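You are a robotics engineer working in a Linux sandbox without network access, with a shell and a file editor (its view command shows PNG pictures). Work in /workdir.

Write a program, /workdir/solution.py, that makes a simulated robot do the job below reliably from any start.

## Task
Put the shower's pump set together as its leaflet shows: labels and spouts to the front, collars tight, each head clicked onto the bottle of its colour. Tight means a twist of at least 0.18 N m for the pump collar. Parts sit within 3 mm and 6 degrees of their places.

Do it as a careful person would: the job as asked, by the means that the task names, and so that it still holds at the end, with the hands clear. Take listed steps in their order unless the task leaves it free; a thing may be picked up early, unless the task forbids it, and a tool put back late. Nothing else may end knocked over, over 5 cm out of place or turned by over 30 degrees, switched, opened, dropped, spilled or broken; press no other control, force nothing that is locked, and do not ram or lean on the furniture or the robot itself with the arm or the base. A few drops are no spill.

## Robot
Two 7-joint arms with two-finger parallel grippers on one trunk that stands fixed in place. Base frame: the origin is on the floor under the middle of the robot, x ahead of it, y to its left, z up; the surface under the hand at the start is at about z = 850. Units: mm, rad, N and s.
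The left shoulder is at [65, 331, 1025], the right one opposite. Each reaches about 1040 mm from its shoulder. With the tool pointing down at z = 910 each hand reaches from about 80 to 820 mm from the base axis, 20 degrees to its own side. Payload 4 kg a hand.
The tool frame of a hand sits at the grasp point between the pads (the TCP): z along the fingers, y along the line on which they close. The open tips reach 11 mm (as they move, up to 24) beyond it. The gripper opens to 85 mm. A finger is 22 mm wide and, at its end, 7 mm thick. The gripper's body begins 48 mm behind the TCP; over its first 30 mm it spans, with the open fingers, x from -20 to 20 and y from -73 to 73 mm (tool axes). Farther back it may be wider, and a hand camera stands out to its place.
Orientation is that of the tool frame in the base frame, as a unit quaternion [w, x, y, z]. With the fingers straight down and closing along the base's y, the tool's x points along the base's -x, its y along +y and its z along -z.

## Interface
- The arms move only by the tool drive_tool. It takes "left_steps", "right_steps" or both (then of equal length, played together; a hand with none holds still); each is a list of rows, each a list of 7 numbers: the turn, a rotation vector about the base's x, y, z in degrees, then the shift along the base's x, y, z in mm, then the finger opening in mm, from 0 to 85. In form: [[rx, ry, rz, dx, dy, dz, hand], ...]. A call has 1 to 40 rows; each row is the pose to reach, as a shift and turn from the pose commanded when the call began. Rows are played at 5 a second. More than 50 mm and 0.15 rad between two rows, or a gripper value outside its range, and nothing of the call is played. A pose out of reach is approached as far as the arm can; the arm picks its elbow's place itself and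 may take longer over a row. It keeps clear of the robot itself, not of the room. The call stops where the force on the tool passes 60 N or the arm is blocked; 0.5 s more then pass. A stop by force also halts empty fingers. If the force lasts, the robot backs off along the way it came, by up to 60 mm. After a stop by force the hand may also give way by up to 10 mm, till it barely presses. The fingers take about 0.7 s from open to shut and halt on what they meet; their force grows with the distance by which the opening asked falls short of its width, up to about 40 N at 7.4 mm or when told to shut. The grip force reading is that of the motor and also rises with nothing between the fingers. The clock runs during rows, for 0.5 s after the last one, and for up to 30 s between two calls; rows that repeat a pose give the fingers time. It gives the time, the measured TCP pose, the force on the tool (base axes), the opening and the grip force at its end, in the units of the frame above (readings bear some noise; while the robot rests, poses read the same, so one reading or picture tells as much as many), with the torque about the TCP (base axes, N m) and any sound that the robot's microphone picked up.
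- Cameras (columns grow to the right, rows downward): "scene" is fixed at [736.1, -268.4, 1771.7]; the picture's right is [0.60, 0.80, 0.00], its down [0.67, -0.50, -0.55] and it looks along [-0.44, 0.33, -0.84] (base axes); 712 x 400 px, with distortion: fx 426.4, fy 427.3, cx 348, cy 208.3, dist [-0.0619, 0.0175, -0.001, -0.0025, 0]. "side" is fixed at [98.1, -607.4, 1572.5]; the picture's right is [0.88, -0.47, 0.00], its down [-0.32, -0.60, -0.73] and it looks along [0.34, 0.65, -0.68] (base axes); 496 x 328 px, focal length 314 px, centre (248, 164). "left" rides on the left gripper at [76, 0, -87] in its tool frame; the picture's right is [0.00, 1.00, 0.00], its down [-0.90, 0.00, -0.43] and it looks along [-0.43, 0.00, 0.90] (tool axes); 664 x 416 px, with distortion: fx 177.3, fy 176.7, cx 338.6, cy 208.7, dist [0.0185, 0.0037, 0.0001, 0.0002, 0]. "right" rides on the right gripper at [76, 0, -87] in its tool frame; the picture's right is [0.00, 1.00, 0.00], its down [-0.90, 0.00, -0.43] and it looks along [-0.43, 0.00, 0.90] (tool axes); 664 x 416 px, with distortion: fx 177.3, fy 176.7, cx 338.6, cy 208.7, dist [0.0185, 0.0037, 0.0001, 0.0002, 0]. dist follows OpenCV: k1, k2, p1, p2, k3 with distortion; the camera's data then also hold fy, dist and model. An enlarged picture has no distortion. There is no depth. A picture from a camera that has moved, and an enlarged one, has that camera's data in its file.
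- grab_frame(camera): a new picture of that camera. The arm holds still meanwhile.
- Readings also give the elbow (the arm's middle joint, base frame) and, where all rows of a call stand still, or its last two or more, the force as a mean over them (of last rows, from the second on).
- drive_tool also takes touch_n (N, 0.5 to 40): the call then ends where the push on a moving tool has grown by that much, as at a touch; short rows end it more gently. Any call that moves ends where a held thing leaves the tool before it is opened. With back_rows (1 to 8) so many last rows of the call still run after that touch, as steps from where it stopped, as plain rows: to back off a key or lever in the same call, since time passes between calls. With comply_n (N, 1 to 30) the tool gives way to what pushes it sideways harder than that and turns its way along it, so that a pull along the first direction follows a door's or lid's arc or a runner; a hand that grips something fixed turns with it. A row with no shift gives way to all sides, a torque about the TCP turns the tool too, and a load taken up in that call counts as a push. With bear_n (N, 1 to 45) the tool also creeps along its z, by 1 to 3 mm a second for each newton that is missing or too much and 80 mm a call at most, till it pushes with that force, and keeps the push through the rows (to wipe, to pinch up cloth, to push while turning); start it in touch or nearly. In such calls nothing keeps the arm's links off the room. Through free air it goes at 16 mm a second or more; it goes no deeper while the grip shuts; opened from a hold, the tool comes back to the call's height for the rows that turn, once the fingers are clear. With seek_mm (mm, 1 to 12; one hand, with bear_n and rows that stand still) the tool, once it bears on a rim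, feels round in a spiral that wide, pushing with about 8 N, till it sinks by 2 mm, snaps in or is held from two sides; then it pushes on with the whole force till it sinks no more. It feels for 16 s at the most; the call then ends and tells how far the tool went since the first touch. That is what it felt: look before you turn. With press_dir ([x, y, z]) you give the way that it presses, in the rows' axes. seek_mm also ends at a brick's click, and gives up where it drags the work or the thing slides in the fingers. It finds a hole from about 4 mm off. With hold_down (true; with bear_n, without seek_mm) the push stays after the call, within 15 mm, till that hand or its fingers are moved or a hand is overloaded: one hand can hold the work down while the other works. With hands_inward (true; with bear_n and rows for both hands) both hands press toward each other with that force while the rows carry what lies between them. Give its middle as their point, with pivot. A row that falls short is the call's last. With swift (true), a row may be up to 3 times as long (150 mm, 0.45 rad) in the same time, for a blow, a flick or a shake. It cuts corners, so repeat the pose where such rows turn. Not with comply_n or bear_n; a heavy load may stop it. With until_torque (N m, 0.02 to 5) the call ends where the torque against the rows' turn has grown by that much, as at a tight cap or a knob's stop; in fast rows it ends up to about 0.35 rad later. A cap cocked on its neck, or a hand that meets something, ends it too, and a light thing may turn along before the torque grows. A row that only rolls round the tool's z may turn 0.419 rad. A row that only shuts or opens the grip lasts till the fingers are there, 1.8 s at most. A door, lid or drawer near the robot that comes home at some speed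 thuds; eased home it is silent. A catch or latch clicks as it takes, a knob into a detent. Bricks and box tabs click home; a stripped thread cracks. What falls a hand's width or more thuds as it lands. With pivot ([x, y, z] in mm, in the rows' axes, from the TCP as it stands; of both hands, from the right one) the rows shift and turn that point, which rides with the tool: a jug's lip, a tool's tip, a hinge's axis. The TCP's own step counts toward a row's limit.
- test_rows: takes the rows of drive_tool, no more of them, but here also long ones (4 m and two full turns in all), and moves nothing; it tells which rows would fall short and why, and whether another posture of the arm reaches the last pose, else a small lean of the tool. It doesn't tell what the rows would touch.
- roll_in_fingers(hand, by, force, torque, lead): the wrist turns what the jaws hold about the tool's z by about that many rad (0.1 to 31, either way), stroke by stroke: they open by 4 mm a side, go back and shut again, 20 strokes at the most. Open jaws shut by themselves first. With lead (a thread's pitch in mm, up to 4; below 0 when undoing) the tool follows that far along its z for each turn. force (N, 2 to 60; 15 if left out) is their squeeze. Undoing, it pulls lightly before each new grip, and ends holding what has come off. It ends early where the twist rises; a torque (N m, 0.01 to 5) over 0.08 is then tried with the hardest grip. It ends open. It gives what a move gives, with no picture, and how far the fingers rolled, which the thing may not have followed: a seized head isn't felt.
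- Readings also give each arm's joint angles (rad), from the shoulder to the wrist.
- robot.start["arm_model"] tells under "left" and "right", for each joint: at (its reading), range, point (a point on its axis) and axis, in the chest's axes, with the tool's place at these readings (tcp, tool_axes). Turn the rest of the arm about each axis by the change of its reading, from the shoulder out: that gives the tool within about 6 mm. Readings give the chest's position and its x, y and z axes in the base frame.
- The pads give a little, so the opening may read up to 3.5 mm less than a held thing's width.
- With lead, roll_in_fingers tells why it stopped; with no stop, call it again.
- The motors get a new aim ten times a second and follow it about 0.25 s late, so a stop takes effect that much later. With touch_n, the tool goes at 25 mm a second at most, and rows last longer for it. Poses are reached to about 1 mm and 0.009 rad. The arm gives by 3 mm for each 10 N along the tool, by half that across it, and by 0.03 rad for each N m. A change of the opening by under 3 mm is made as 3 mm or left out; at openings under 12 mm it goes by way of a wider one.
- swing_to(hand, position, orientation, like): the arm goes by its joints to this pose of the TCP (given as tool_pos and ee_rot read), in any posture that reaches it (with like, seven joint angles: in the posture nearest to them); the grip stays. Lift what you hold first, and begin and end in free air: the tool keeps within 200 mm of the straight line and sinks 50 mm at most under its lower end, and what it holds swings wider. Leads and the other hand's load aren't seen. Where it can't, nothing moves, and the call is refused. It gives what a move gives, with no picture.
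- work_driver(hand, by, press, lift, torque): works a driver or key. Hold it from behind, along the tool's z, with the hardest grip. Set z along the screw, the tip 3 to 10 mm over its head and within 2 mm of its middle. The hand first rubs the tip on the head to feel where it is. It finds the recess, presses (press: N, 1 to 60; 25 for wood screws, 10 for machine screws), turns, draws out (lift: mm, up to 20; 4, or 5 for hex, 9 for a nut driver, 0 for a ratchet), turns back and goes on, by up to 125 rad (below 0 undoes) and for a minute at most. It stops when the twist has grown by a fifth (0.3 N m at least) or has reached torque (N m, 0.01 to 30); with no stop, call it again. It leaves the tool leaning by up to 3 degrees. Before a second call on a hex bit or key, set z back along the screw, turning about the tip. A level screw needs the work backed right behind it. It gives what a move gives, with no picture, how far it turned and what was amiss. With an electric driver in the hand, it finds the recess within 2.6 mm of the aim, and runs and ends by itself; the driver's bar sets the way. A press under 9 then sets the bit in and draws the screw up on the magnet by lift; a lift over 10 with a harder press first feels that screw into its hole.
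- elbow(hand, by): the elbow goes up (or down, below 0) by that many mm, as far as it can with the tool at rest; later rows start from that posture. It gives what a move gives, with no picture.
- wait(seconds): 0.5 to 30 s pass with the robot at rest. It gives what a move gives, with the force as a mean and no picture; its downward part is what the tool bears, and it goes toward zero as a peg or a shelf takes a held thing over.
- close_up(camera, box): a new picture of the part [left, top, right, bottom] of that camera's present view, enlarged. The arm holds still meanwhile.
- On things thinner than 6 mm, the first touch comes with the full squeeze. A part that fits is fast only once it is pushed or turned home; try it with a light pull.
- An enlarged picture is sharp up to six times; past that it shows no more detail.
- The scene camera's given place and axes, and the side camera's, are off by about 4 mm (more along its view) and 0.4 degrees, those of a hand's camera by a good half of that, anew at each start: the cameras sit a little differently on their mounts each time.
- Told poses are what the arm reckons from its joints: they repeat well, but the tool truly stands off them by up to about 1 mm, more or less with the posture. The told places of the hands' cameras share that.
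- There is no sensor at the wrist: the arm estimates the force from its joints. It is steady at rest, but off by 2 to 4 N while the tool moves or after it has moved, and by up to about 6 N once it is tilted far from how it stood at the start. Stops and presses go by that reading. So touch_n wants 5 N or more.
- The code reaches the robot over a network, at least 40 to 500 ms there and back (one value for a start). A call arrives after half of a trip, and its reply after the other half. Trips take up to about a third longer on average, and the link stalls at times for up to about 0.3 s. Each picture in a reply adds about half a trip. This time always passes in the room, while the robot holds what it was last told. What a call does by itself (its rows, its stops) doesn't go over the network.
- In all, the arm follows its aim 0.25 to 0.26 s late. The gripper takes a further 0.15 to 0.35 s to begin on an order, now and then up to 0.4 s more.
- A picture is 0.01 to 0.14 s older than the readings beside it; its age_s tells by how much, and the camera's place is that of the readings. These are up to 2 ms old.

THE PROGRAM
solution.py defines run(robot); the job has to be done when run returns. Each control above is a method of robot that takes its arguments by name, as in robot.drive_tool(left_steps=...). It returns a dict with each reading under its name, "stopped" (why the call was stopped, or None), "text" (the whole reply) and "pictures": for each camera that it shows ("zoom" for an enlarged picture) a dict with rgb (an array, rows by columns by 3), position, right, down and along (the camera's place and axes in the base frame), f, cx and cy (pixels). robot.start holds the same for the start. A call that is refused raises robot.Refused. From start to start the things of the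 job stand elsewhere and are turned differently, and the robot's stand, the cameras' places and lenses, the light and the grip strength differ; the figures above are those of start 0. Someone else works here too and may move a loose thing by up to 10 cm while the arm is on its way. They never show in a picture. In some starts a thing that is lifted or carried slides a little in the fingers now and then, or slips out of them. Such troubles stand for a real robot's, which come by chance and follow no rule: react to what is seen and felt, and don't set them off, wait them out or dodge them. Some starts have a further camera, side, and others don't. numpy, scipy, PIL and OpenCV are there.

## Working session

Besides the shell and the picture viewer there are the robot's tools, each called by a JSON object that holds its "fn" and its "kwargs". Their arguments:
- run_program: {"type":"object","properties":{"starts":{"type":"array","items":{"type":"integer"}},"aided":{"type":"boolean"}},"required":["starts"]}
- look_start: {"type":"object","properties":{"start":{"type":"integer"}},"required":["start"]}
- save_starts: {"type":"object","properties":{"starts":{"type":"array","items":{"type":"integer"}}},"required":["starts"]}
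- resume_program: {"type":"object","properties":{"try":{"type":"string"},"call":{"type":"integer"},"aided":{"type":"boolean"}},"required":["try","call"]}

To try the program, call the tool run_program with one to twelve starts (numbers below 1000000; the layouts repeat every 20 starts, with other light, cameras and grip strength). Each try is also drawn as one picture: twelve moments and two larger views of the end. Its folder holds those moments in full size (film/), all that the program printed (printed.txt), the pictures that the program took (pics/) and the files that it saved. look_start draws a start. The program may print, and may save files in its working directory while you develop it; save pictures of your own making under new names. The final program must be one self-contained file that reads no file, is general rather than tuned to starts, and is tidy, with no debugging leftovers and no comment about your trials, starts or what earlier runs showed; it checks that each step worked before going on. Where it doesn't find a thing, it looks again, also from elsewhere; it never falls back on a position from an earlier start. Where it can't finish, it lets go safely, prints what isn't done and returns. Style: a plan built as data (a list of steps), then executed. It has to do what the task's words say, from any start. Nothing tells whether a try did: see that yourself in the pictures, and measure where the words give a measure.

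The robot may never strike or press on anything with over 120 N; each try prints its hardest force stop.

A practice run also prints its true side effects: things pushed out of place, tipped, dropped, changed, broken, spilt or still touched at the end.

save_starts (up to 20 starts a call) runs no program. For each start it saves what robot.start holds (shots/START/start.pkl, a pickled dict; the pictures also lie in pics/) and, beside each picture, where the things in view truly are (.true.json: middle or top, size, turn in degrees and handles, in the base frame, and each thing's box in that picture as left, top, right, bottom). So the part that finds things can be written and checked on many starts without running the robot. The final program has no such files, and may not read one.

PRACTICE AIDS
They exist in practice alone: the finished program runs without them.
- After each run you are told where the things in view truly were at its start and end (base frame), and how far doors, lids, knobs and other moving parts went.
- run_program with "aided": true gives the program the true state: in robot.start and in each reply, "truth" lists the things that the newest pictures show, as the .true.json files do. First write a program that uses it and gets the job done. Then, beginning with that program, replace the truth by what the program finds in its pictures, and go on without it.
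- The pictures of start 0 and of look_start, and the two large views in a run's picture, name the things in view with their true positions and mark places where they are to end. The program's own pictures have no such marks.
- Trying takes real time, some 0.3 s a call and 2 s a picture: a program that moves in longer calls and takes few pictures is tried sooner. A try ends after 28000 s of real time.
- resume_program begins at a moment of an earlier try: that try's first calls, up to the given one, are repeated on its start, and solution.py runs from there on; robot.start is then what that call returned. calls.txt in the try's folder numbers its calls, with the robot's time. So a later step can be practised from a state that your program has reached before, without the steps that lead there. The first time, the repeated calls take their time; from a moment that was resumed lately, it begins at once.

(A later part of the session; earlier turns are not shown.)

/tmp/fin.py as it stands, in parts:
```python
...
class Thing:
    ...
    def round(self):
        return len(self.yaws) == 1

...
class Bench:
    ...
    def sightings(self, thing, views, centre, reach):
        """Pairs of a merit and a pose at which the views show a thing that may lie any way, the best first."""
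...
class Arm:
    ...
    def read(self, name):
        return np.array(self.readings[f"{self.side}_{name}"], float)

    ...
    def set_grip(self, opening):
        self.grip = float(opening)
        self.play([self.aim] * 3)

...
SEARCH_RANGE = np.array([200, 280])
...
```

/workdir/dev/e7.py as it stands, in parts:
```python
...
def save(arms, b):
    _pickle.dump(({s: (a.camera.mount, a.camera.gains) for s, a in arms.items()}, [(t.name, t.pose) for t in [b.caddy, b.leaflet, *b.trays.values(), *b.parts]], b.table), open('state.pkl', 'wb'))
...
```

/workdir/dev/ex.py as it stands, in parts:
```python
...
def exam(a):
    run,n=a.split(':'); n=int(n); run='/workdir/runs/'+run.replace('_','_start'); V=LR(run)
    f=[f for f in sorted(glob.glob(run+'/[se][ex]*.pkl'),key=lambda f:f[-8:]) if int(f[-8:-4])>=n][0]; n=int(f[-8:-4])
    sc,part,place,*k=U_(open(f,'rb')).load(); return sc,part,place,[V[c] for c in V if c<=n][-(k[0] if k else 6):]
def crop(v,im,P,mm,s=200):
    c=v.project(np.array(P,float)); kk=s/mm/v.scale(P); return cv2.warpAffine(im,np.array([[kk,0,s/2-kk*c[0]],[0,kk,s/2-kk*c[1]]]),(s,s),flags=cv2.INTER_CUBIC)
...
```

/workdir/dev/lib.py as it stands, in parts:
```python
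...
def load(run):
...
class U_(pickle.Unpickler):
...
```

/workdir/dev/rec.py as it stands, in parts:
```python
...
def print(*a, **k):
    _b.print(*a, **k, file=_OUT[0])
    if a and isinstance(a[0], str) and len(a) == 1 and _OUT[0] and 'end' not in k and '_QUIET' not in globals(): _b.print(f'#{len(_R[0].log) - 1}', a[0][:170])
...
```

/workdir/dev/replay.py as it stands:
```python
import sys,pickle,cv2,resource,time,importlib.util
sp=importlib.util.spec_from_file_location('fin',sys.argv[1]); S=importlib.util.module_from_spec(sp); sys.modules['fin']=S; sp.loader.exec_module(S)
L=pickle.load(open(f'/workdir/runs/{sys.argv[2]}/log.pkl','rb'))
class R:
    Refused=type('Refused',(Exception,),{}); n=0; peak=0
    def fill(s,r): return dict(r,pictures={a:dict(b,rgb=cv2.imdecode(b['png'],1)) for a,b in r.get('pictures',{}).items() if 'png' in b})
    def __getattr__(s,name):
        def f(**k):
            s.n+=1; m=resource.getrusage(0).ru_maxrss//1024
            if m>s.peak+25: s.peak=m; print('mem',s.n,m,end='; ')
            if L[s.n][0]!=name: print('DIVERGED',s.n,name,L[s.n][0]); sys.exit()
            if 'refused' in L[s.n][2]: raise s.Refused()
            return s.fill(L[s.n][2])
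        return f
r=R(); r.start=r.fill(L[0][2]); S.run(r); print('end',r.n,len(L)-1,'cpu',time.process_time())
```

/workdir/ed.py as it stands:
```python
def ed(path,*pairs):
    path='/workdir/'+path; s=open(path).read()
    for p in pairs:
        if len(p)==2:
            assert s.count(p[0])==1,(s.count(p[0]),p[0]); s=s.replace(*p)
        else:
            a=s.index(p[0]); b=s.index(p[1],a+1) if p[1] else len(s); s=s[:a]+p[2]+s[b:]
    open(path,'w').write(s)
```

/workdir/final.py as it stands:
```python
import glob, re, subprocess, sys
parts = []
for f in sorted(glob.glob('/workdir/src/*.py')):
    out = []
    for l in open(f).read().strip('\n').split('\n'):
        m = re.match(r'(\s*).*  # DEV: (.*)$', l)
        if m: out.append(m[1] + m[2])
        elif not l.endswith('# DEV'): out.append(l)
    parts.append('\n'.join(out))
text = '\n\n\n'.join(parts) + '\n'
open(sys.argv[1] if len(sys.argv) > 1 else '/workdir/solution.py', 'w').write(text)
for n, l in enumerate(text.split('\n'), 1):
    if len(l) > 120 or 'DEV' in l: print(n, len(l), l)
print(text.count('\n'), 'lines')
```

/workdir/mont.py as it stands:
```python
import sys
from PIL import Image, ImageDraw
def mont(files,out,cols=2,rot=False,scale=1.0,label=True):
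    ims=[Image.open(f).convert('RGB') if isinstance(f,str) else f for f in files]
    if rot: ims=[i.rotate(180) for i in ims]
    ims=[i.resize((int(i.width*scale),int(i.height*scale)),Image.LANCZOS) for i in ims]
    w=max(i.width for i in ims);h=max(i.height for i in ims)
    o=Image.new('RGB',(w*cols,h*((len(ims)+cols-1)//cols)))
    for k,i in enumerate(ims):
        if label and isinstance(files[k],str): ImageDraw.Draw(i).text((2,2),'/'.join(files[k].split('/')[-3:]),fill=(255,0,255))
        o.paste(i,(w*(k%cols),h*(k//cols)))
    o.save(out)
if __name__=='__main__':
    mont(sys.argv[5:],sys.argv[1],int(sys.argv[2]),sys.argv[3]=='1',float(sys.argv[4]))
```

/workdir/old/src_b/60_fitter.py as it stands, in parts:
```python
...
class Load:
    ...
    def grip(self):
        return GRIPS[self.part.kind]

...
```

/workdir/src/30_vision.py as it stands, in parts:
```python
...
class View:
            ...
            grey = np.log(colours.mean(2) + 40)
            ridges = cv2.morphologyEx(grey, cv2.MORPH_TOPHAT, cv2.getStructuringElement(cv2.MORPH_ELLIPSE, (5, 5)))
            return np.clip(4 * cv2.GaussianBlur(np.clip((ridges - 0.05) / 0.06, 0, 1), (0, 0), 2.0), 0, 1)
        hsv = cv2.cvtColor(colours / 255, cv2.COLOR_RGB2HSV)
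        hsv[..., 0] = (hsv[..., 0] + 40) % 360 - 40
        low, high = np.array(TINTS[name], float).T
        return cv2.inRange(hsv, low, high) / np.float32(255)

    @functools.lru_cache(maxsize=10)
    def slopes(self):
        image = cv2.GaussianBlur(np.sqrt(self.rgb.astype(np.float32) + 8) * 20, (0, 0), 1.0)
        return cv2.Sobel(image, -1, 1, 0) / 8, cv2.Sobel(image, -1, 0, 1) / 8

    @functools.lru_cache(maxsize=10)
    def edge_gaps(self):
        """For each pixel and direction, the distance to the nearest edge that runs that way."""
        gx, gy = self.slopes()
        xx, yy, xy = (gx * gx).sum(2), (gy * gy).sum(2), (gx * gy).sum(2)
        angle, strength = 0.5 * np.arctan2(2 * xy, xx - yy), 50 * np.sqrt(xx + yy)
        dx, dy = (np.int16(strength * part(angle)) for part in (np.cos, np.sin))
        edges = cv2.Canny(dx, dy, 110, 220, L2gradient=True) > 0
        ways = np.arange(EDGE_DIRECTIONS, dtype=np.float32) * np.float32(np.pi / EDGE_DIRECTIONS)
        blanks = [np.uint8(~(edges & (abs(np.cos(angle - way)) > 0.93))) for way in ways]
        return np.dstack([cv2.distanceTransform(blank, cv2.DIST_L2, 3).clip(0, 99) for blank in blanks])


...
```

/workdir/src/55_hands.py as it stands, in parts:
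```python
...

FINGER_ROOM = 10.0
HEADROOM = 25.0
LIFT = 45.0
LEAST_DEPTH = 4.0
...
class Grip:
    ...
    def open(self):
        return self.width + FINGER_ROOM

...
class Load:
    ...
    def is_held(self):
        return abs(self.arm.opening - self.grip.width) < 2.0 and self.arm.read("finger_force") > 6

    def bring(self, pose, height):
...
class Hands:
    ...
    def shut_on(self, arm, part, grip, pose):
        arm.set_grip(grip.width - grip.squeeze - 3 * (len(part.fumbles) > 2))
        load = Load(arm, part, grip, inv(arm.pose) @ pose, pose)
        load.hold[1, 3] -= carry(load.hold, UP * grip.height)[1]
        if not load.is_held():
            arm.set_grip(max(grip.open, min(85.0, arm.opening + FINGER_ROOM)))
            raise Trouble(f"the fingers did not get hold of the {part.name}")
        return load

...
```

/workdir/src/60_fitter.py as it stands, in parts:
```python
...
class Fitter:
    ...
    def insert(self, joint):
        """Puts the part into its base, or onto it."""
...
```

```bash
cd /workdir; cat dev/f2.py | head -40; ls dev; ls runs/043_start96/pics/*.png | tail -16; sed -n 598,626p runs/043_start96/calls.txt; cat runs/043_start92/printed.txt
```

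```text
from ex import *
import lib
lib.print=lambda *a:0
for a in sys.argv[1:]:
    a,_,at=a.partition('@'); sc,part,centre,views=exam(a); t=time.time(); S=sc.bench.sightings(part,views,centre,SEARCH_RANGE); out=[]
    for m,p in S:
        c=carry(p,part.shape.middle)
        if all(norm(c-o[1])>20 for o in out): out.append((m,c,lean_of(p)))
    T=np.array(eval(at or '0,0,0'))
    print(a,part.kind,f'{time.time()-t:.0f}s',*[f"{'*'*int(norm(c-T)<20)}{m:.2f}@{c[0]:.0f},{c[1]:.0f},{c[2]:.0f}/{l:.0f}" for k,(m,c,l) in enumerate(out) if k<3 or norm(c-T)<20],flush=True)
b1.py
b1a.txt
b1b.txt
b2.py
ba.py
base.py
base2.py
bs.py
c1.py
cal6.pkl
cal6b.pkl
cal6c.pkl
cal8.pkl
chk.py
drops.json
e1.py
e2.py
e3.py
e4.py
e5.py
e6.py
e7.py
e8.py
e9.py
ev.sh
ex.py
exs.py
f1.py
f2.py
f2b.txt
f3.py
f4.py
f5.py
found8.pkl
g1.py
g2.py
g3.py
g4.py
g5.py
g6.py
h1.py
j.py
lib.py
m1.py
m2.py
m2a.txt
m2b.txt
m3.py
m4.py
meas.py
only.py
pk.py
r1.py
rec.py
replay.py
s1.py
s2.py
s3.py
sab.py
show.sh
t1.py
t10.py
t2.py
t3.py
t4.py
t5.py
t6.py
t7.py
t8.py
t9.py
tr.py
trial.py
trials.json
runs/043_start96/pics/667_zoom.png
runs/043_start96/pics/669_zoom.png
runs/043_start96/pics/670_zoom.png
runs/043_start96/pics/672_zoom.png
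runs/043_start96/pics/673_zoom.png
runs/043_start96/pics/676_zoom.png
runs/043_start96/pics/678_zoom.png
runs/043_start96/pics/681_zoom.png
runs/043_start96/pics/685_zoom.png
runs/043_start96/pics/691_zoom.png
runs/043_start96/pics/701_zoom.png
runs/043_start96/pics/702_zoom.png
runs/043_start96/pics/704_zoom.png
runs/043_start96/pics/705_zoom.png
runs/043_start96/pics/707_zoom.png
runs/043_start96/pics/708_zoom.png
598 1292.1 s drive_tool
599 1293.9 s drive_tool
600 1295.7 s drive_tool
601 1297.8 s drive_tool
602 1301.8 s drive_tool
603 1301.9 s close_up
604 1302.1 s close_up
605 1310.0 s drive_tool
606 1310.1 s close_up
607 1310.3 s close_up
608 1312.4 s drive_tool
609 1314.2 s drive_tool
610 1314.3 s close_up
611 1314.5 s close_up
612 1318.6 s drive_tool
613 1318.7 s close_up
614 1318.8 s close_up
615 1320.7 s drive_tool
616 1320.8 s close_up
617 1321.0 s close_up
618 1323.3 s drive_tool
619 1323.4 s close_up
620 1323.6 s close_up
621 1349.5 s drive_tool
622 1350.5 s drive_tool
623 1350.6 s close_up
624 1352.1 s drive_tool
625 1352.2 s close_up
626 1354.1 s drive_tool
Could not yet insert the funnel: the fingers did not get hold of the funnel.
```

```bash
cd /workdir; sed -n 560,598p runs/043_start96/calls.txt | tr '\n' ';'; ls runs/043_start96/pics/*.png | tail -36 | head -22 | xargs -n1 basename | tr '\n' ' '; rm -f v/*.png; python mont.py v/a.png 5 0 0.5 $(ls runs/043_start96/pics/*.png | tail -35); cat dev/ex.py
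```

```text
560 1221.1 s drive_tool;561 1225.6 s drive_tool;562 1230.2 s drive_tool;563 1233.8 s drive_tool;564 1236.0 s drive_tool;565 1237.8 s drive_tool;566 1237.9 s close_up;567 1238.1 s close_up;568 1241.6 s drive_tool;569 1243.6 s drive_tool;570 1244.6 s drive_tool;571 1247.2 s drive_tool;572 1247.4 s close_up;573 1250.2 s drive_tool;574 1251.8 s drive_tool;575 1253.6 s drive_tool;576 1255.7 s drive_tool;577 1258.7 s drive_tool;578 1258.8 s close_up;579 1259.0 s close_up;580 1266.7 s drive_tool;581 1266.8 s close_up;582 1267.0 s close_up;583 1268.7 s drive_tool;584 1269.5 s drive_tool;585 1270.3 s drive_tool;586 1271.1 s drive_tool;587 1271.9 s drive_tool;588 1276.7 s drive_tool;589 1278.3 s drive_tool;590 1280.3 s drive_tool;591 1280.5 s close_up;592 1280.6 s close_up;593 1282.7 s drive_tool;594 1284.9 s drive_tool;595 1286.3 s drive_tool;596 1289.1 s drive_tool;597 1289.2 s close_up;598 1292.1 s drive_tool;599_zoom.png 608_zoom.png 609_zoom.png 618_zoom.png 619_zoom.png 624_zoom.png 630_zoom.png 631_zoom.png 633_zoom.png 634_zoom.png 643_zoom.png 644_zoom.png 649_zoom.png 656_zoom.png 657_zoom.png 659_zoom.png 660_zoom.png 663_zoom.png 664_zoom.png 666_zoom.png 667_zoom.png 669_zoom.png from lib import *
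import functools
@functools.lru_cache(2)
def LR(run): return loadrun(run)[0]
def exam(a):
    run,n=a.split(':'); n=int(n); run='/workdir/runs/'+run.replace('_','_start'); V=LR(run)
    f=[f for f in sorted(glob.glob(run+'/[se][ex]*.pkl'),key=lambda f:f[-8:]) if int(f[-8:-4])>=n][0]; n=int(f[-8:-4])
    sc,part,place,*k=U_(open(f,'rb')).load(); return sc,part,place,[V[c] for c in V if c<=n][-(k[0] if k else 6):]
def crop(v,im,P,mm,s=200):
    c=v.project(np.array(P,float)); kk=s/mm/v.scale(P); return cv2.warpAffine(im,np.array([[kk,0,s/2-kk*c[0]],[0,kk,s/2-kk*c[1]]]),(s,s),flags=cv2.INTER_CUBIC)
def sheet(rows,f='/workdir/v/a.png'):
    rows=[np.hstack([x if x.ndim==3 else np.dstack([x]*3) for x in r]) for r in rows]; W=max(r.shape[1] for r in rows)
    Image.fromarray(np.vstack([np.pad(r,((0,0),(0,W-r.shape[1]),(0,0))) for r in rows])).save(f)
if __name__=='__main__':
    rows=[]
    for a in sys.argv[1:]:
        a,_,at=a.partition('@'); sc,part,place,views=exam(a); P=np.array(eval(at),float) if at else place
        views=[v for v in views if v.frames(v.project(P))][:4]; mm=3*part.shape.reach+10
        rows.append([crop(v,np.uint8(255*(v.rgb/255)**.7),P,mm,170) for v in views]+[crop(v,np.uint8(127+127*sc.bench.evidence(part,v,place)),P,mm,170) for v in views])
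    sheet(rows)
```

View /workdir/v/a.png

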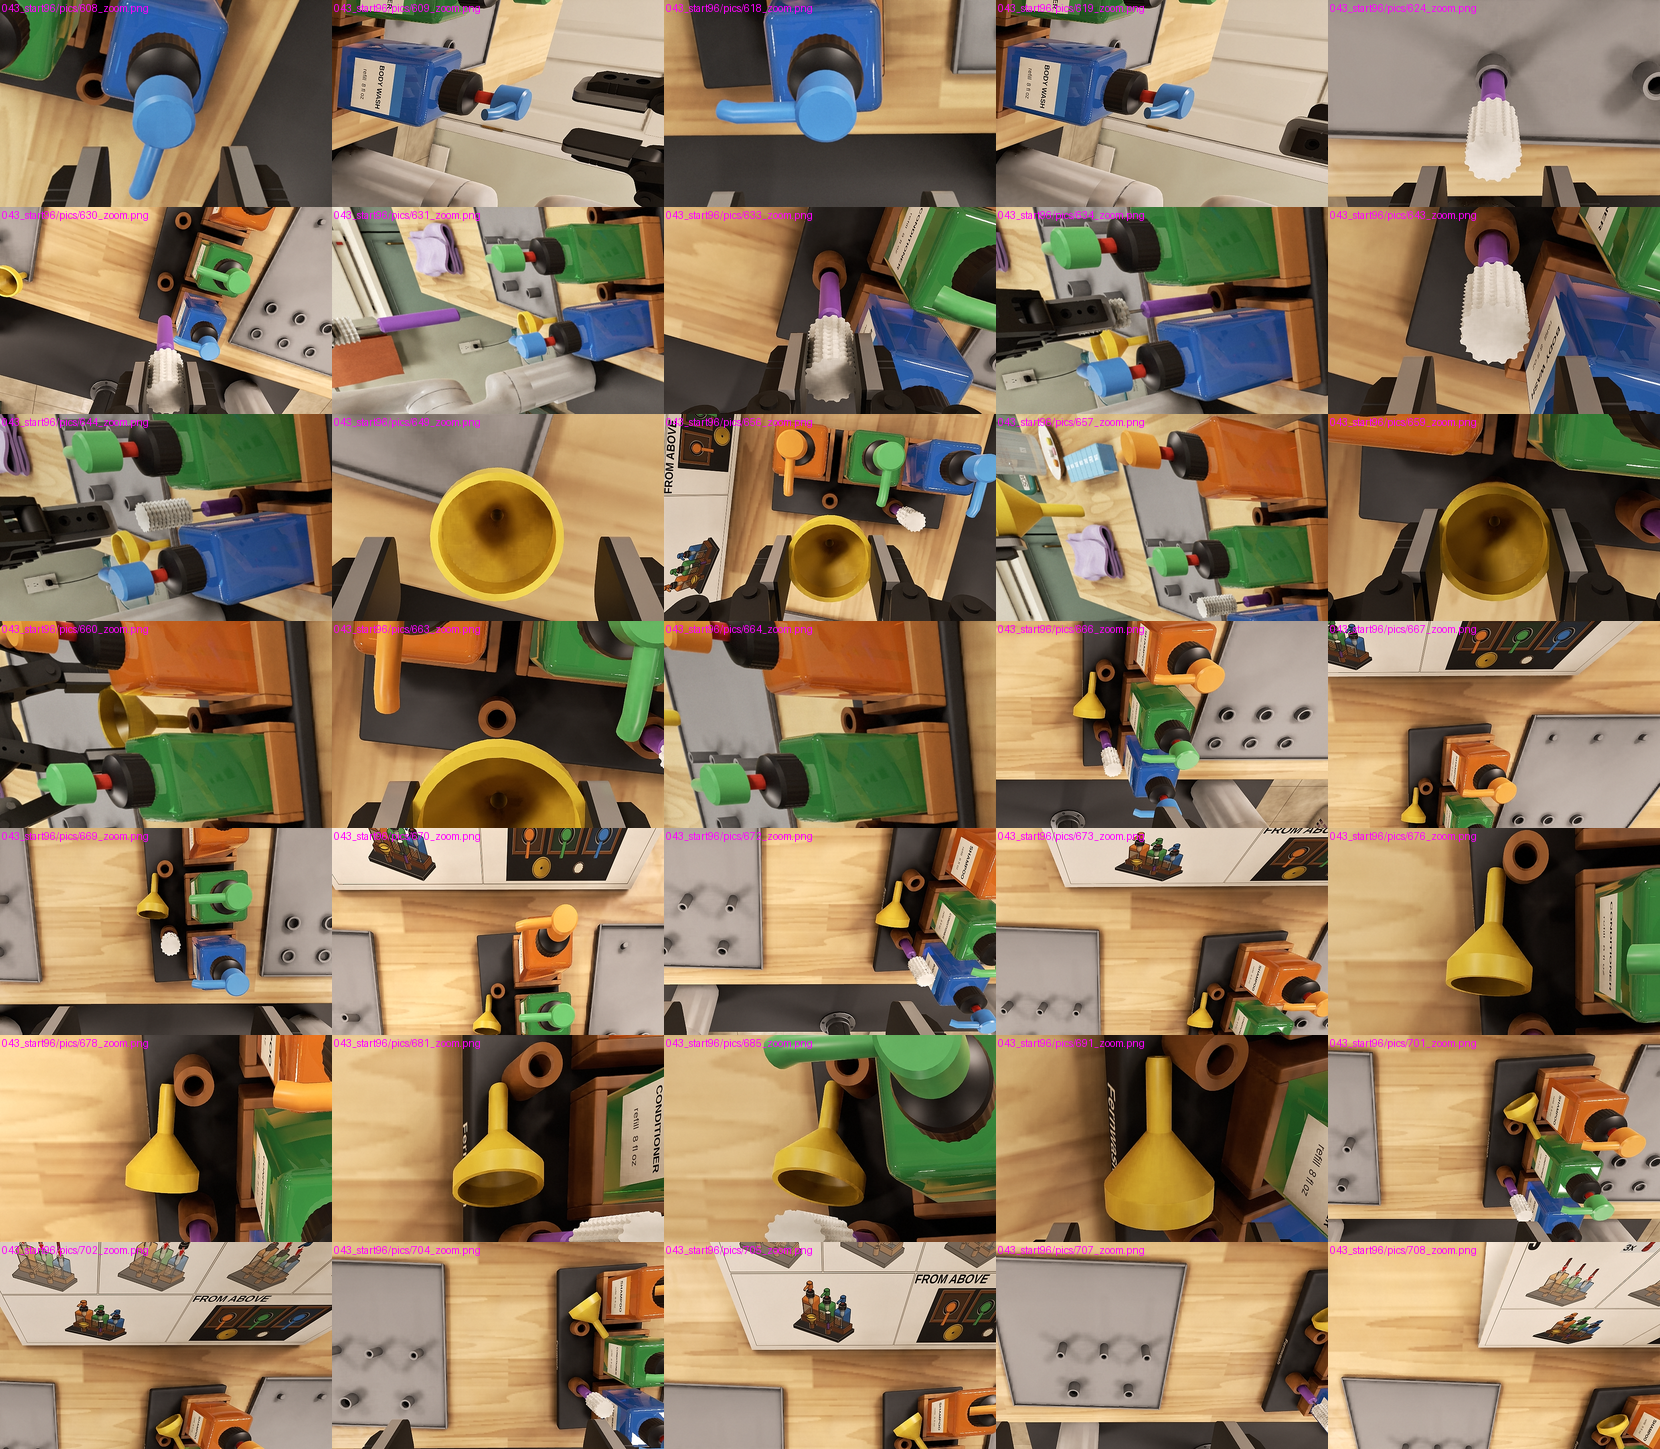

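```bash
cd /workdir; cat > dev/hs.py <<'EOF'
import pickle,glob,sys,numpy as np,collections
G={19.5:('bottle',23.8),20.2:('barrel',24.2),8.8:('spring',11.8),4.2:('piston',8.2),26.8:('collar',31.8),16.0:('head',22),36.7:('funnel',40.7),16.2:('brush',20.2)}
D=collections.defaultdict(list)
for f in sorted(sum((glob.glob(f'/workdir/runs/{r}_start*/log.pkl') for r in sys.argv[1:]),[])):
    try: L=pickle.load(open(f,'rb'))
    except Exception as e: continue
    prev={}
    for n,(name,k,r) in enumerate(x[:3] for x in L):
        if name!='drive_tool' or 'refused' in r: continue
        for s in ('left','right'):
            if s+'_steps' in k:
                g=round(k[s+'_steps'][-1][6],1)
                if g in G:
                    if prev.get(s)!=g: D[G[g][0]].append([f.split('/')[-2],n,[]])
                    D[G[g][0]][-1][2].append((r[s+'_opening']-G[g][1],r[s+'_finger_force'],'left the tool' in str(r['stopped'])))
                prev[s]=g
pickle.dump(dict(D),open('/tmp/hs.pkl','wb'))
for k,v in D.items():
    ok=[np.array(x[2],float) for x in v if not any(y[2] for y in x[2]) and len(x[2])>3]
    lo=np.array([a[:,0].min() for a in ok]); hi=np.array([a[:,0].max() for a in ok]); F=np.array([a[:,1].min() for a in ok])
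    print(k,len(ok),'lo',np.percentile(lo,[0,5,50]).round(1),'hi',np.percentile(hi,[50,95,100]).round(1),'F',np.percentile(F,[0,5,50,100]).round(1))
    for x in v:
        if any(y[2] for y in x[2]) or len(x[2])<=3: print('   ',x[0],x[1],[(round(a,1),round(b),int(c)) for a,b,c in x[2][-4:]])
EOF
python dev/hs.py 033 034 035 038 039 042
```

```text
barrel 130 lo [-1.  -0.3 -0.2] hi [-0.2 -0.1 -0.1] F [15.6 16.  18.  25.1]
    038_start74 171 [(-0.3, 18, 0), (-0.3, 18, 0), (-4.8, 0, 1), (-4.8, 0, 0)]
spring 130 lo [-0.3 -0.3  0.1] hi [0.1 0.4 0.4] F [16.3 16.9 18.2 24.4]
    039_start47 224 [(0.3, 18, 0), (2.1, 0, 1), (-3.4, 0, 0), (-3.4, 0, 0)]
    039_start61 214 [(-0.3, 18, 0), (2.2, 0, 1), (-3.7, 0, 0), (-3.7, 0, 0)]
    042_start85 211 [(-2.6, 0, 0)]
    042_start90 304 [(0.2, 18, 0), (-3.4, 0, 1), (-3.4, 0, 0), (-3.4, 0, 0)]
piston 127 lo [-0.2  0.1  0.2] hi [0.2 0.3 0.3] F [16.2 17.1 32.4 41.7]
collar 128 lo [-1.1 -0.6  0.2] hi [0.2 0.3 0.3] F [16.2 17.2 22.4 31.3]
    035_start34 504 [(0.3, 22, 0), (-5.3, 0, 1), (-5.3, 0, 0), (-5.3, 0, 0)]
    038_start41 383 [(-4.6, 0, 1), (-4.6, 0, 0), (-4.6, 0, 0), (-4.6, 0, 0)]
    039_start79 370 [(0.2, 23, 0), (-4.7, 0, 1), (-4.7, 0, 0), (-4.7, 0, 0)]
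head 126 lo [-0.6 -0.5 -0.4] hi [-0.4  0.1  0.1] F [16.9 19.4 24.8 45.9]
    035_start37 531 [(-0.2, 25, 0), (-0.2, 26, 0)]
brush 44 lo [-0.7 -0.4 -0.2] hi [-0.2 -0.1  0. ] F [16.  16.2 17.8 21.6]
    038_start41 506 [(-0.1, 19, 0), (-3.9, 0, 1), (-3.9, 0, 0), (-3.9, 0, 0)]
    042_start90 704 [(-0.3, 17, 0), (-5.0, 0, 1), (-5.0, 0, 0), (-5.0, 0, 0)]
funnel 44 lo [-1.9 -1.8  0.7] hi [0.7 1.4 1.5] F [16.  16.4 19.4 29.4]
bottle 53 lo [-0.3 -0.3 -0.2] hi [-0.2  0.   0. ] F [16.2 17.8 19.7 27.8]
    039_start61 108 [(-0.1, 25, 0), (-0.1, 25, 0), (-4.7, 0, 1), (-4.7, 0, 0)]
    042_start90 62 [(-0.2, 19, 0), (-0.2, 19, 0), (-4.2, 0, 1), (-4.2, 0, 0)]
    042_start90 112 [(-3.9, 0, 1), (-4.2, 0, 0), (-4.2, 0, 0), (-4.2, 0, 0)]
```

```bash
cd /workdir; python - <<'EOF'
import pickle,numpy as np
D=pickle.load(open('/tmp/hs.pkl','rb'))
for x in D['funnel']:
    a=np.array(x[2],float)
    print(x[0][:3]+x[0][9:],x[1],' '.join(f'{p:.1f}/{q:.0f}' for p,q,_ in a[[0,1,2,len(a)//2,-1]]), end=' | ' )
    if D['funnel'].index(x)%2: print()
EOF
cat > dev/mem.py <<'EOF'
from ex import *
import lib,resource,tracemalloc
lib.print=lambda *a:0
for a in sys.argv[1:]:
    sc,part,centre,views=exam(a); t=time.time(); tracemalloc.start()
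    P={}
    def wrapf(o,n):
        f=getattr(o,n); f=getattr(f,'orig',f)
        def g(*a,**k):
            b=tracemalloc.get_traced_memory()[0]; tracemalloc.reset_peak(); r=f(*a,**k); c,p=tracemalloc.get_traced_memory(); P[n]=max(P.get(n,(0,0)),((p-b)>>20,c>>20)); return r
        g.orig=f; setattr(o,n,g)
    wrapf(lib,'tint_peaks'); wrapf(lib,'align'); wrapf(lib,'fill_silhouettes')
    S=sc.bench.sightings(part,views,centre,SEARCH_RANGE)
    print(a,part.kind,f'{time.time()-t:.0f}s',P,tracemalloc.get_traced_memory()[0]>>20); tracemalloc.stop()
EOF
cat dev/lib.py | head -30; python - <<'EOF'
import sys; sys.path.insert(0,'/workdir/dev')
from ex import *
seen=set()
for f in sorted(glob.glob('/workdir/runs/04[12]*/se*.pkl')):
    try: k=U_(open(f,'rb')).load()[1].kind
    except Exception as e: continue
    if k not in seen: seen.add(k); print(k,f)
EOF
```

```text
03320 593 1.3/18 1.3/19 1.3/19 1.3/19 1.3/18 | 03323 544 1.5/28 1.5/28 1.5/28 1.5/28 1.5/28 | 
03325 544 0.5/20 0.5/20 0.5/20 0.5/19 0.1/20 | 03327 538 1.3/27 1.3/26 1.3/27 1.3/26 1.3/26 | 
03428 557 1.3/27 1.3/27 1.3/26 1.3/26 1.3/26 | 03430 544 -1.8/19 -1.8/19 -1.8/19 -1.8/19 -1.8/18 | 
03431 539 0.9/24 0.9/23 0.9/24 0.9/24 0.9/24 | 03432 528 0.2/17 0.2/16 0.2/16 0.2/16 0.2/17 | 
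03433 562 0.6/20 0.6/20 0.6/20 0.6/20 0.6/20 | 03522 537 -1.8/20 -1.8/20 -1.8/20 -1.8/20 -1.8/20 | 
03534 681 0.9/19 0.9/18 0.9/19 0.9/19 0.9/19 | 03535 538 0.4/20 0.4/20 0.4/19 0.4/20 0.4/20 | 
03537 569 -1.5/16 -1.5/16 -1.5/16 -1.5/17 -1.5/16 | 03538 528 0.8/24 0.8/24 0.8/24 0.8/24 0.8/24 | 
03546 635 0.5/25 0.5/26 0.5/26 0.5/26 0.5/25 | 03548 734 1.3/22 1.3/23 1.3/22 1.3/23 1.3/23 | 
03556 538 -1.9/19 -1.9/18 -1.9/19 -1.9/19 -1.9/18 | 03559 663 0.5/19 0.5/18 0.5/19 0.5/19 0.5/19 | 
03841 546 0.4/24 0.4/24 0.4/24 0.4/24 0.4/24 | 03842 573 -1.9/18 -1.9/18 -1.9/18 -1.9/19 -1.9/18 | 
03844 570 0.1/20 0.1/20 0.1/20 0.1/20 0.1/19 | 03849 556 0.9/26 0.9/27 0.9/26 0.9/26 0.9/26 | 
03860 576 1.3/18 1.3/18 1.3/18 1.3/18 1.3/18 | 03863 643 0.6/18 0.6/18 0.6/18 0.6/18 0.6/18 | 
03868 558 1.3/18 1.3/19 1.3/18 1.3/18 1.3/19 | 03874 581 0.3/18 0.3/18 0.3/18 0.3/18 0.3/18 | 
03943 571 0.9/22 0.9/22 0.9/22 0.9/22 0.9/22 | 03945 560 0.1/18 0.1/18 0.1/18 0.1/18 0.1/18 | 
03947 705 0.8/26 0.8/26 0.8/26 0.8/26 0.8/26 | 03950 544 -1.8/18 -1.8/17 -1.8/17 -1.8/18 -1.8/18 | 
03957 569 0.9/28 0.9/28 0.9/29 0.9/28 0.9/28 | 03961 639 0.0/24 0.0/24 0.0/25 0.0/24 0.0/24 | 
03966 786 1.3/19 1.3/18 1.3/19 1.3/18 1.3/18 | 03979 817 0.9/20 0.9/19 0.9/19 0.9/20 0.9/19 | 
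04280 598 1.5/36 1.5/36 1.5/36 1.5/35 1.5/29 | 04282 531 -1.6/18 -1.6/18 -1.6/18 -1.6/18 -1.6/18 | 
04283 542 0.8/22 0.8/22 0.8/22 0.8/22 0.8/22 | 04284 583 -0.4/20 -0.4/19 -0.4/19 -0.4/19 -0.4/20 | 
04285 603 -1.5/17 -1.5/17 -1.5/17 -1.5/16 -1.5/16 | 04286 555 0.9/24 0.9/25 0.9/25 0.9/25 0.9/25 | 
04287 591 0.9/22 0.9/22 0.9/22 0.9/22 0.9/22 | 04288 567 1.2/30 1.2/30 1.2/30 1.2/30 1.2/30 | 
04290 758 -0.6/18 -0.6/18 -0.6/18 -0.6/18 -1.2/18 | 04291 549 1.4/22 1.4/21 1.4/22 1.4/22 1.4/22 | 
import sys,glob,pickle,json,time,os
sys.path.insert(0,'/workdir')
from PIL import Image
from mont import mont
exec(compile(''.join(open(f).read() for f in sorted(glob.glob('/workdir/src/*.py'))),'ALL','exec'))
np.set_printoptions(precision=2,suppress=True,linewidth=200)
def load(run):
    log=pickle.load(open(run+'/log.pkl','rb')); files=sorted(glob.glob(run+'/pics/*zoom.png'),key=lambda f:int(os.path.basename(f).split('_')[0])); R=dict(log[0][2]); cams={}
    def pose(h):
        p=shift(*R[h+'_tool_pos']); p[:3,:3]=Rotation.from_quat(np.roll(R[h+'_ee_rot'],-1)).as_matrix(); return p
    for h in('left','right'): cams[h]=Camera(inv(pose(h))@picture_pose(R['pictures'][h]))
    V=[];truth=R.get('truth')
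    for i,e in enumerate(log[1:],1):
        n,a,r=e[:3]; R.update(r)
        if n=='close_up':
            p=dict(r['pictures']['zoom']); p['rgb']=cv2.imdecode(p['png'],1) if 'png' in p else np.array(Image.open(files[len(V)]).convert('RGB')); h=a['camera']
            if h not in cams: V.append(None); continue
            t=picture_pose(p)@inv(cams[h].told); t[:3,3]=R[h+'_tool_pos']; v=View(p,cams[h],t,R[h+'_opening']); v.side=h; v.call=i; v.opening=R[h+'_opening']; v.truth=r.get('truth'); V.append(v)
    return V,cams,truth
def draw(v,items,size=330,crop=True,pad=15):
    """items: list of (shape,pose[,others])"""
    U=[v.project(carry(it[1],Outline(v,*it).points)) for it in items]; uv=np.vstack(U)
    if not len(uv): return Image.new('RGB',(size,size))
    if crop:
        lo,hi=uv.min(0)-pad,uv.max(0)+pad; c=(lo+hi)/2; k=size/max(hi-lo); M=np.array([[k,0,size/2-k*c[0]],[0,k,size/2-k*c[1]]]); im=cv2.warpAffine(v.rgb,M,(size,size),flags=cv2.INTER_CUBIC)
    else: k=1; M=np.eye(3)[:2]; im=v.rgb.copy()
    for u,col in zip(U,itertools.cycle([(0,255,255),(255,0,255),(255,255,0)])):
        for p in u*k+M[:,2]: im[int(round(p[1])),int(round(p[0]))]=col
    return Image.fromarray(im)
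SURVEYS=sorted(glob.glob('/workdir/runs/00[78]_*'))
bottle /workdir/runs/041_start121/se0123.pkl
spring /workdir/runs/041_start121/se0425.pkl
piston /workdir/runs/041_start121/se0663.pkl
collar /workdir/runs/041_start121/se0976.pkl
head /workdir/runs/041_start121/se1220.pkl
barrel /workdir/runs/041_start123/se0311.pkl
brush /workdir/runs/041_start124/se1107.pkl
funnel /workdir/runs/041_start124/se1170.pkl
```

```bash
cd /workdir; python - <<'EOF'
from ed import ed
ed('src/55_hands.py',
('''        return abs(self.arm.opening - self.grip.width) < 2.0 and self.arm.read("finger_force") > 6
''','''        return self.arm.opening > self.grip.width / 2 and self.arm.read("finger_force") > 6
'''),
('''        if not load.is_held():
            arm.set_grip(max(grip.open''','''        if not (load.is_held() and -PAD_GIVE < arm.opening - grip.width < 2.5):
            arm.set_grip(max(grip.open'''),
('''FINGER_ROOM = 10.0
''','''FINGER_ROOM = 10.0
PAD_GIVE = 3.5
'''))
EOF
cd dev; timeout 550 python mem.py 041_121:123 041_121:425 041_121:1220 041_123:311 041_124:1107 041_124:1170
```

```text
041_121:123 bottle 60s {'tint_peaks': (25, 6), 'align': (105, 94), 'fill_silhouettes': (0, 94)} 88
041_121:425 spring 14s {'tint_peaks': (20, 6), 'align': (105, 94), 'fill_silhouettes': (0, 94)} 88
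041_121:1220 head 35s {'tint_peaks': (31, 6), 'align': (105, 94), 'fill_silhouettes': (0, 94)} 88
041_123:311 barrel 28s {'tint_peaks': (30, 6), 'align': (105, 94), 'fill_silhouettes': (0, 94)} 88
041_124:1107 brush 18s {'tint_peaks': (29, 6), 'align': (90, 79), 'fill_silhouettes': (0, 94)} 88
041_124:1170 funnel 26s {'tint_peaks': (23, 6), 'align': (105, 94), 'fill_silhouettes': (0, 94)} 88
```

```bash
cd /workdir; grep -n "PAD_GIVE" src/55_hands.py; sed -i 's/lru_cache(maxsize=10)/lru_cache(maxsize=6)/' src/30_vision.py; python - <<'EOF'
from ed import ed
ed('src/30_vision.py',
('''np.dstack([cv2.distanceTransform(blank, cv2.DIST_L2, 3).clip(0, 99) for blank in blanks])''','''np.dstack([np.float16(cv2.distanceTransform(blank, cv2.DIST_L2, 3).clip(0, 99)) for blank in blanks])'''))
EOF
python final.py /tmp/fin.py; ls runs/043_start92/film; python -c "
from PIL import Image; print(Image.open('runs/043_start92/film.png').size)"; timeout 500 python dev/replay.py /tmp/fin.py 042_start82
```

```text
8:PAD_GIVE = 3.5
247:        if not (load.is_held() and -PAD_GIVE < arm.opening - grip.width < 2.5):
2169 lines
00_0s.png
01_48s.png
02_94s.png
03_133s.png
04_194s.png
05_275s.png
06_384s.png
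07_530s.png
08_833s.png
09_1036s.png
10_1212s.png
11_1365s.png
(1280, 1000)
mem 1 166; mem 10 240; mem 22 313; end 549 549 cpu 88.977296676
```

```bash
cd /workdir; python final.py; cat > dev/ends.py <<'EOF'
import sys,glob
from PIL import Image,ImageDraw
F=sorted(glob.glob(f'/workdir/runs/{sys.argv[1]}_start*/film.png'))
W,H=640,230
S=Image.new('RGB',(W*3,H*((len(F)+2)//3)))
for i,f in enumerate(F):
    im=Image.open(f).convert('RGB'); im=im.crop((0,540,1280,1000)).resize((W,H),Image.LANCZOS); ImageDraw.Draw(im).text((4,H-14),f.split('/')[-2],fill=(255,0,255)); S.paste(im,(i%3*W,i//3*H))
S.save('/workdir/v/a.png')
EOF
rm -f v/*.png; python dev/ends.py 043
```

```text
2169 lines
```

View /workdir/v/a.png

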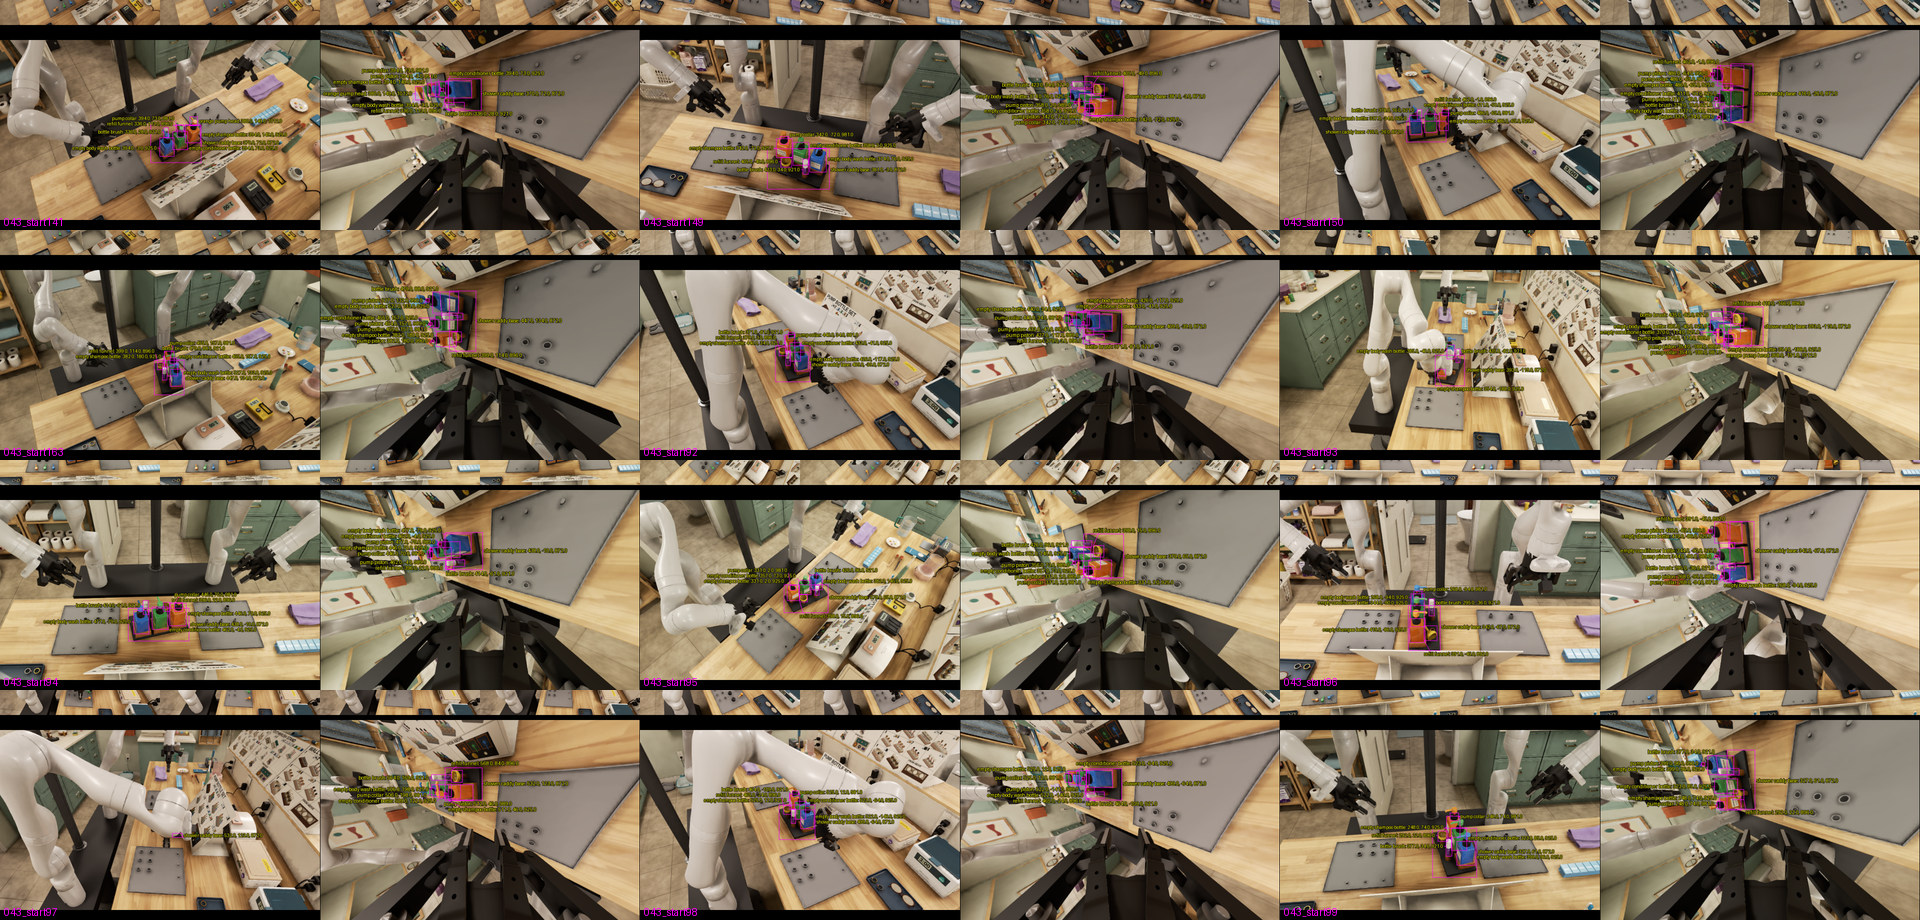

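```bash
cd /workdir; cp -r src old/src_k; cmp solution.py /tmp/fin.py && echo same
```

```text
same
```

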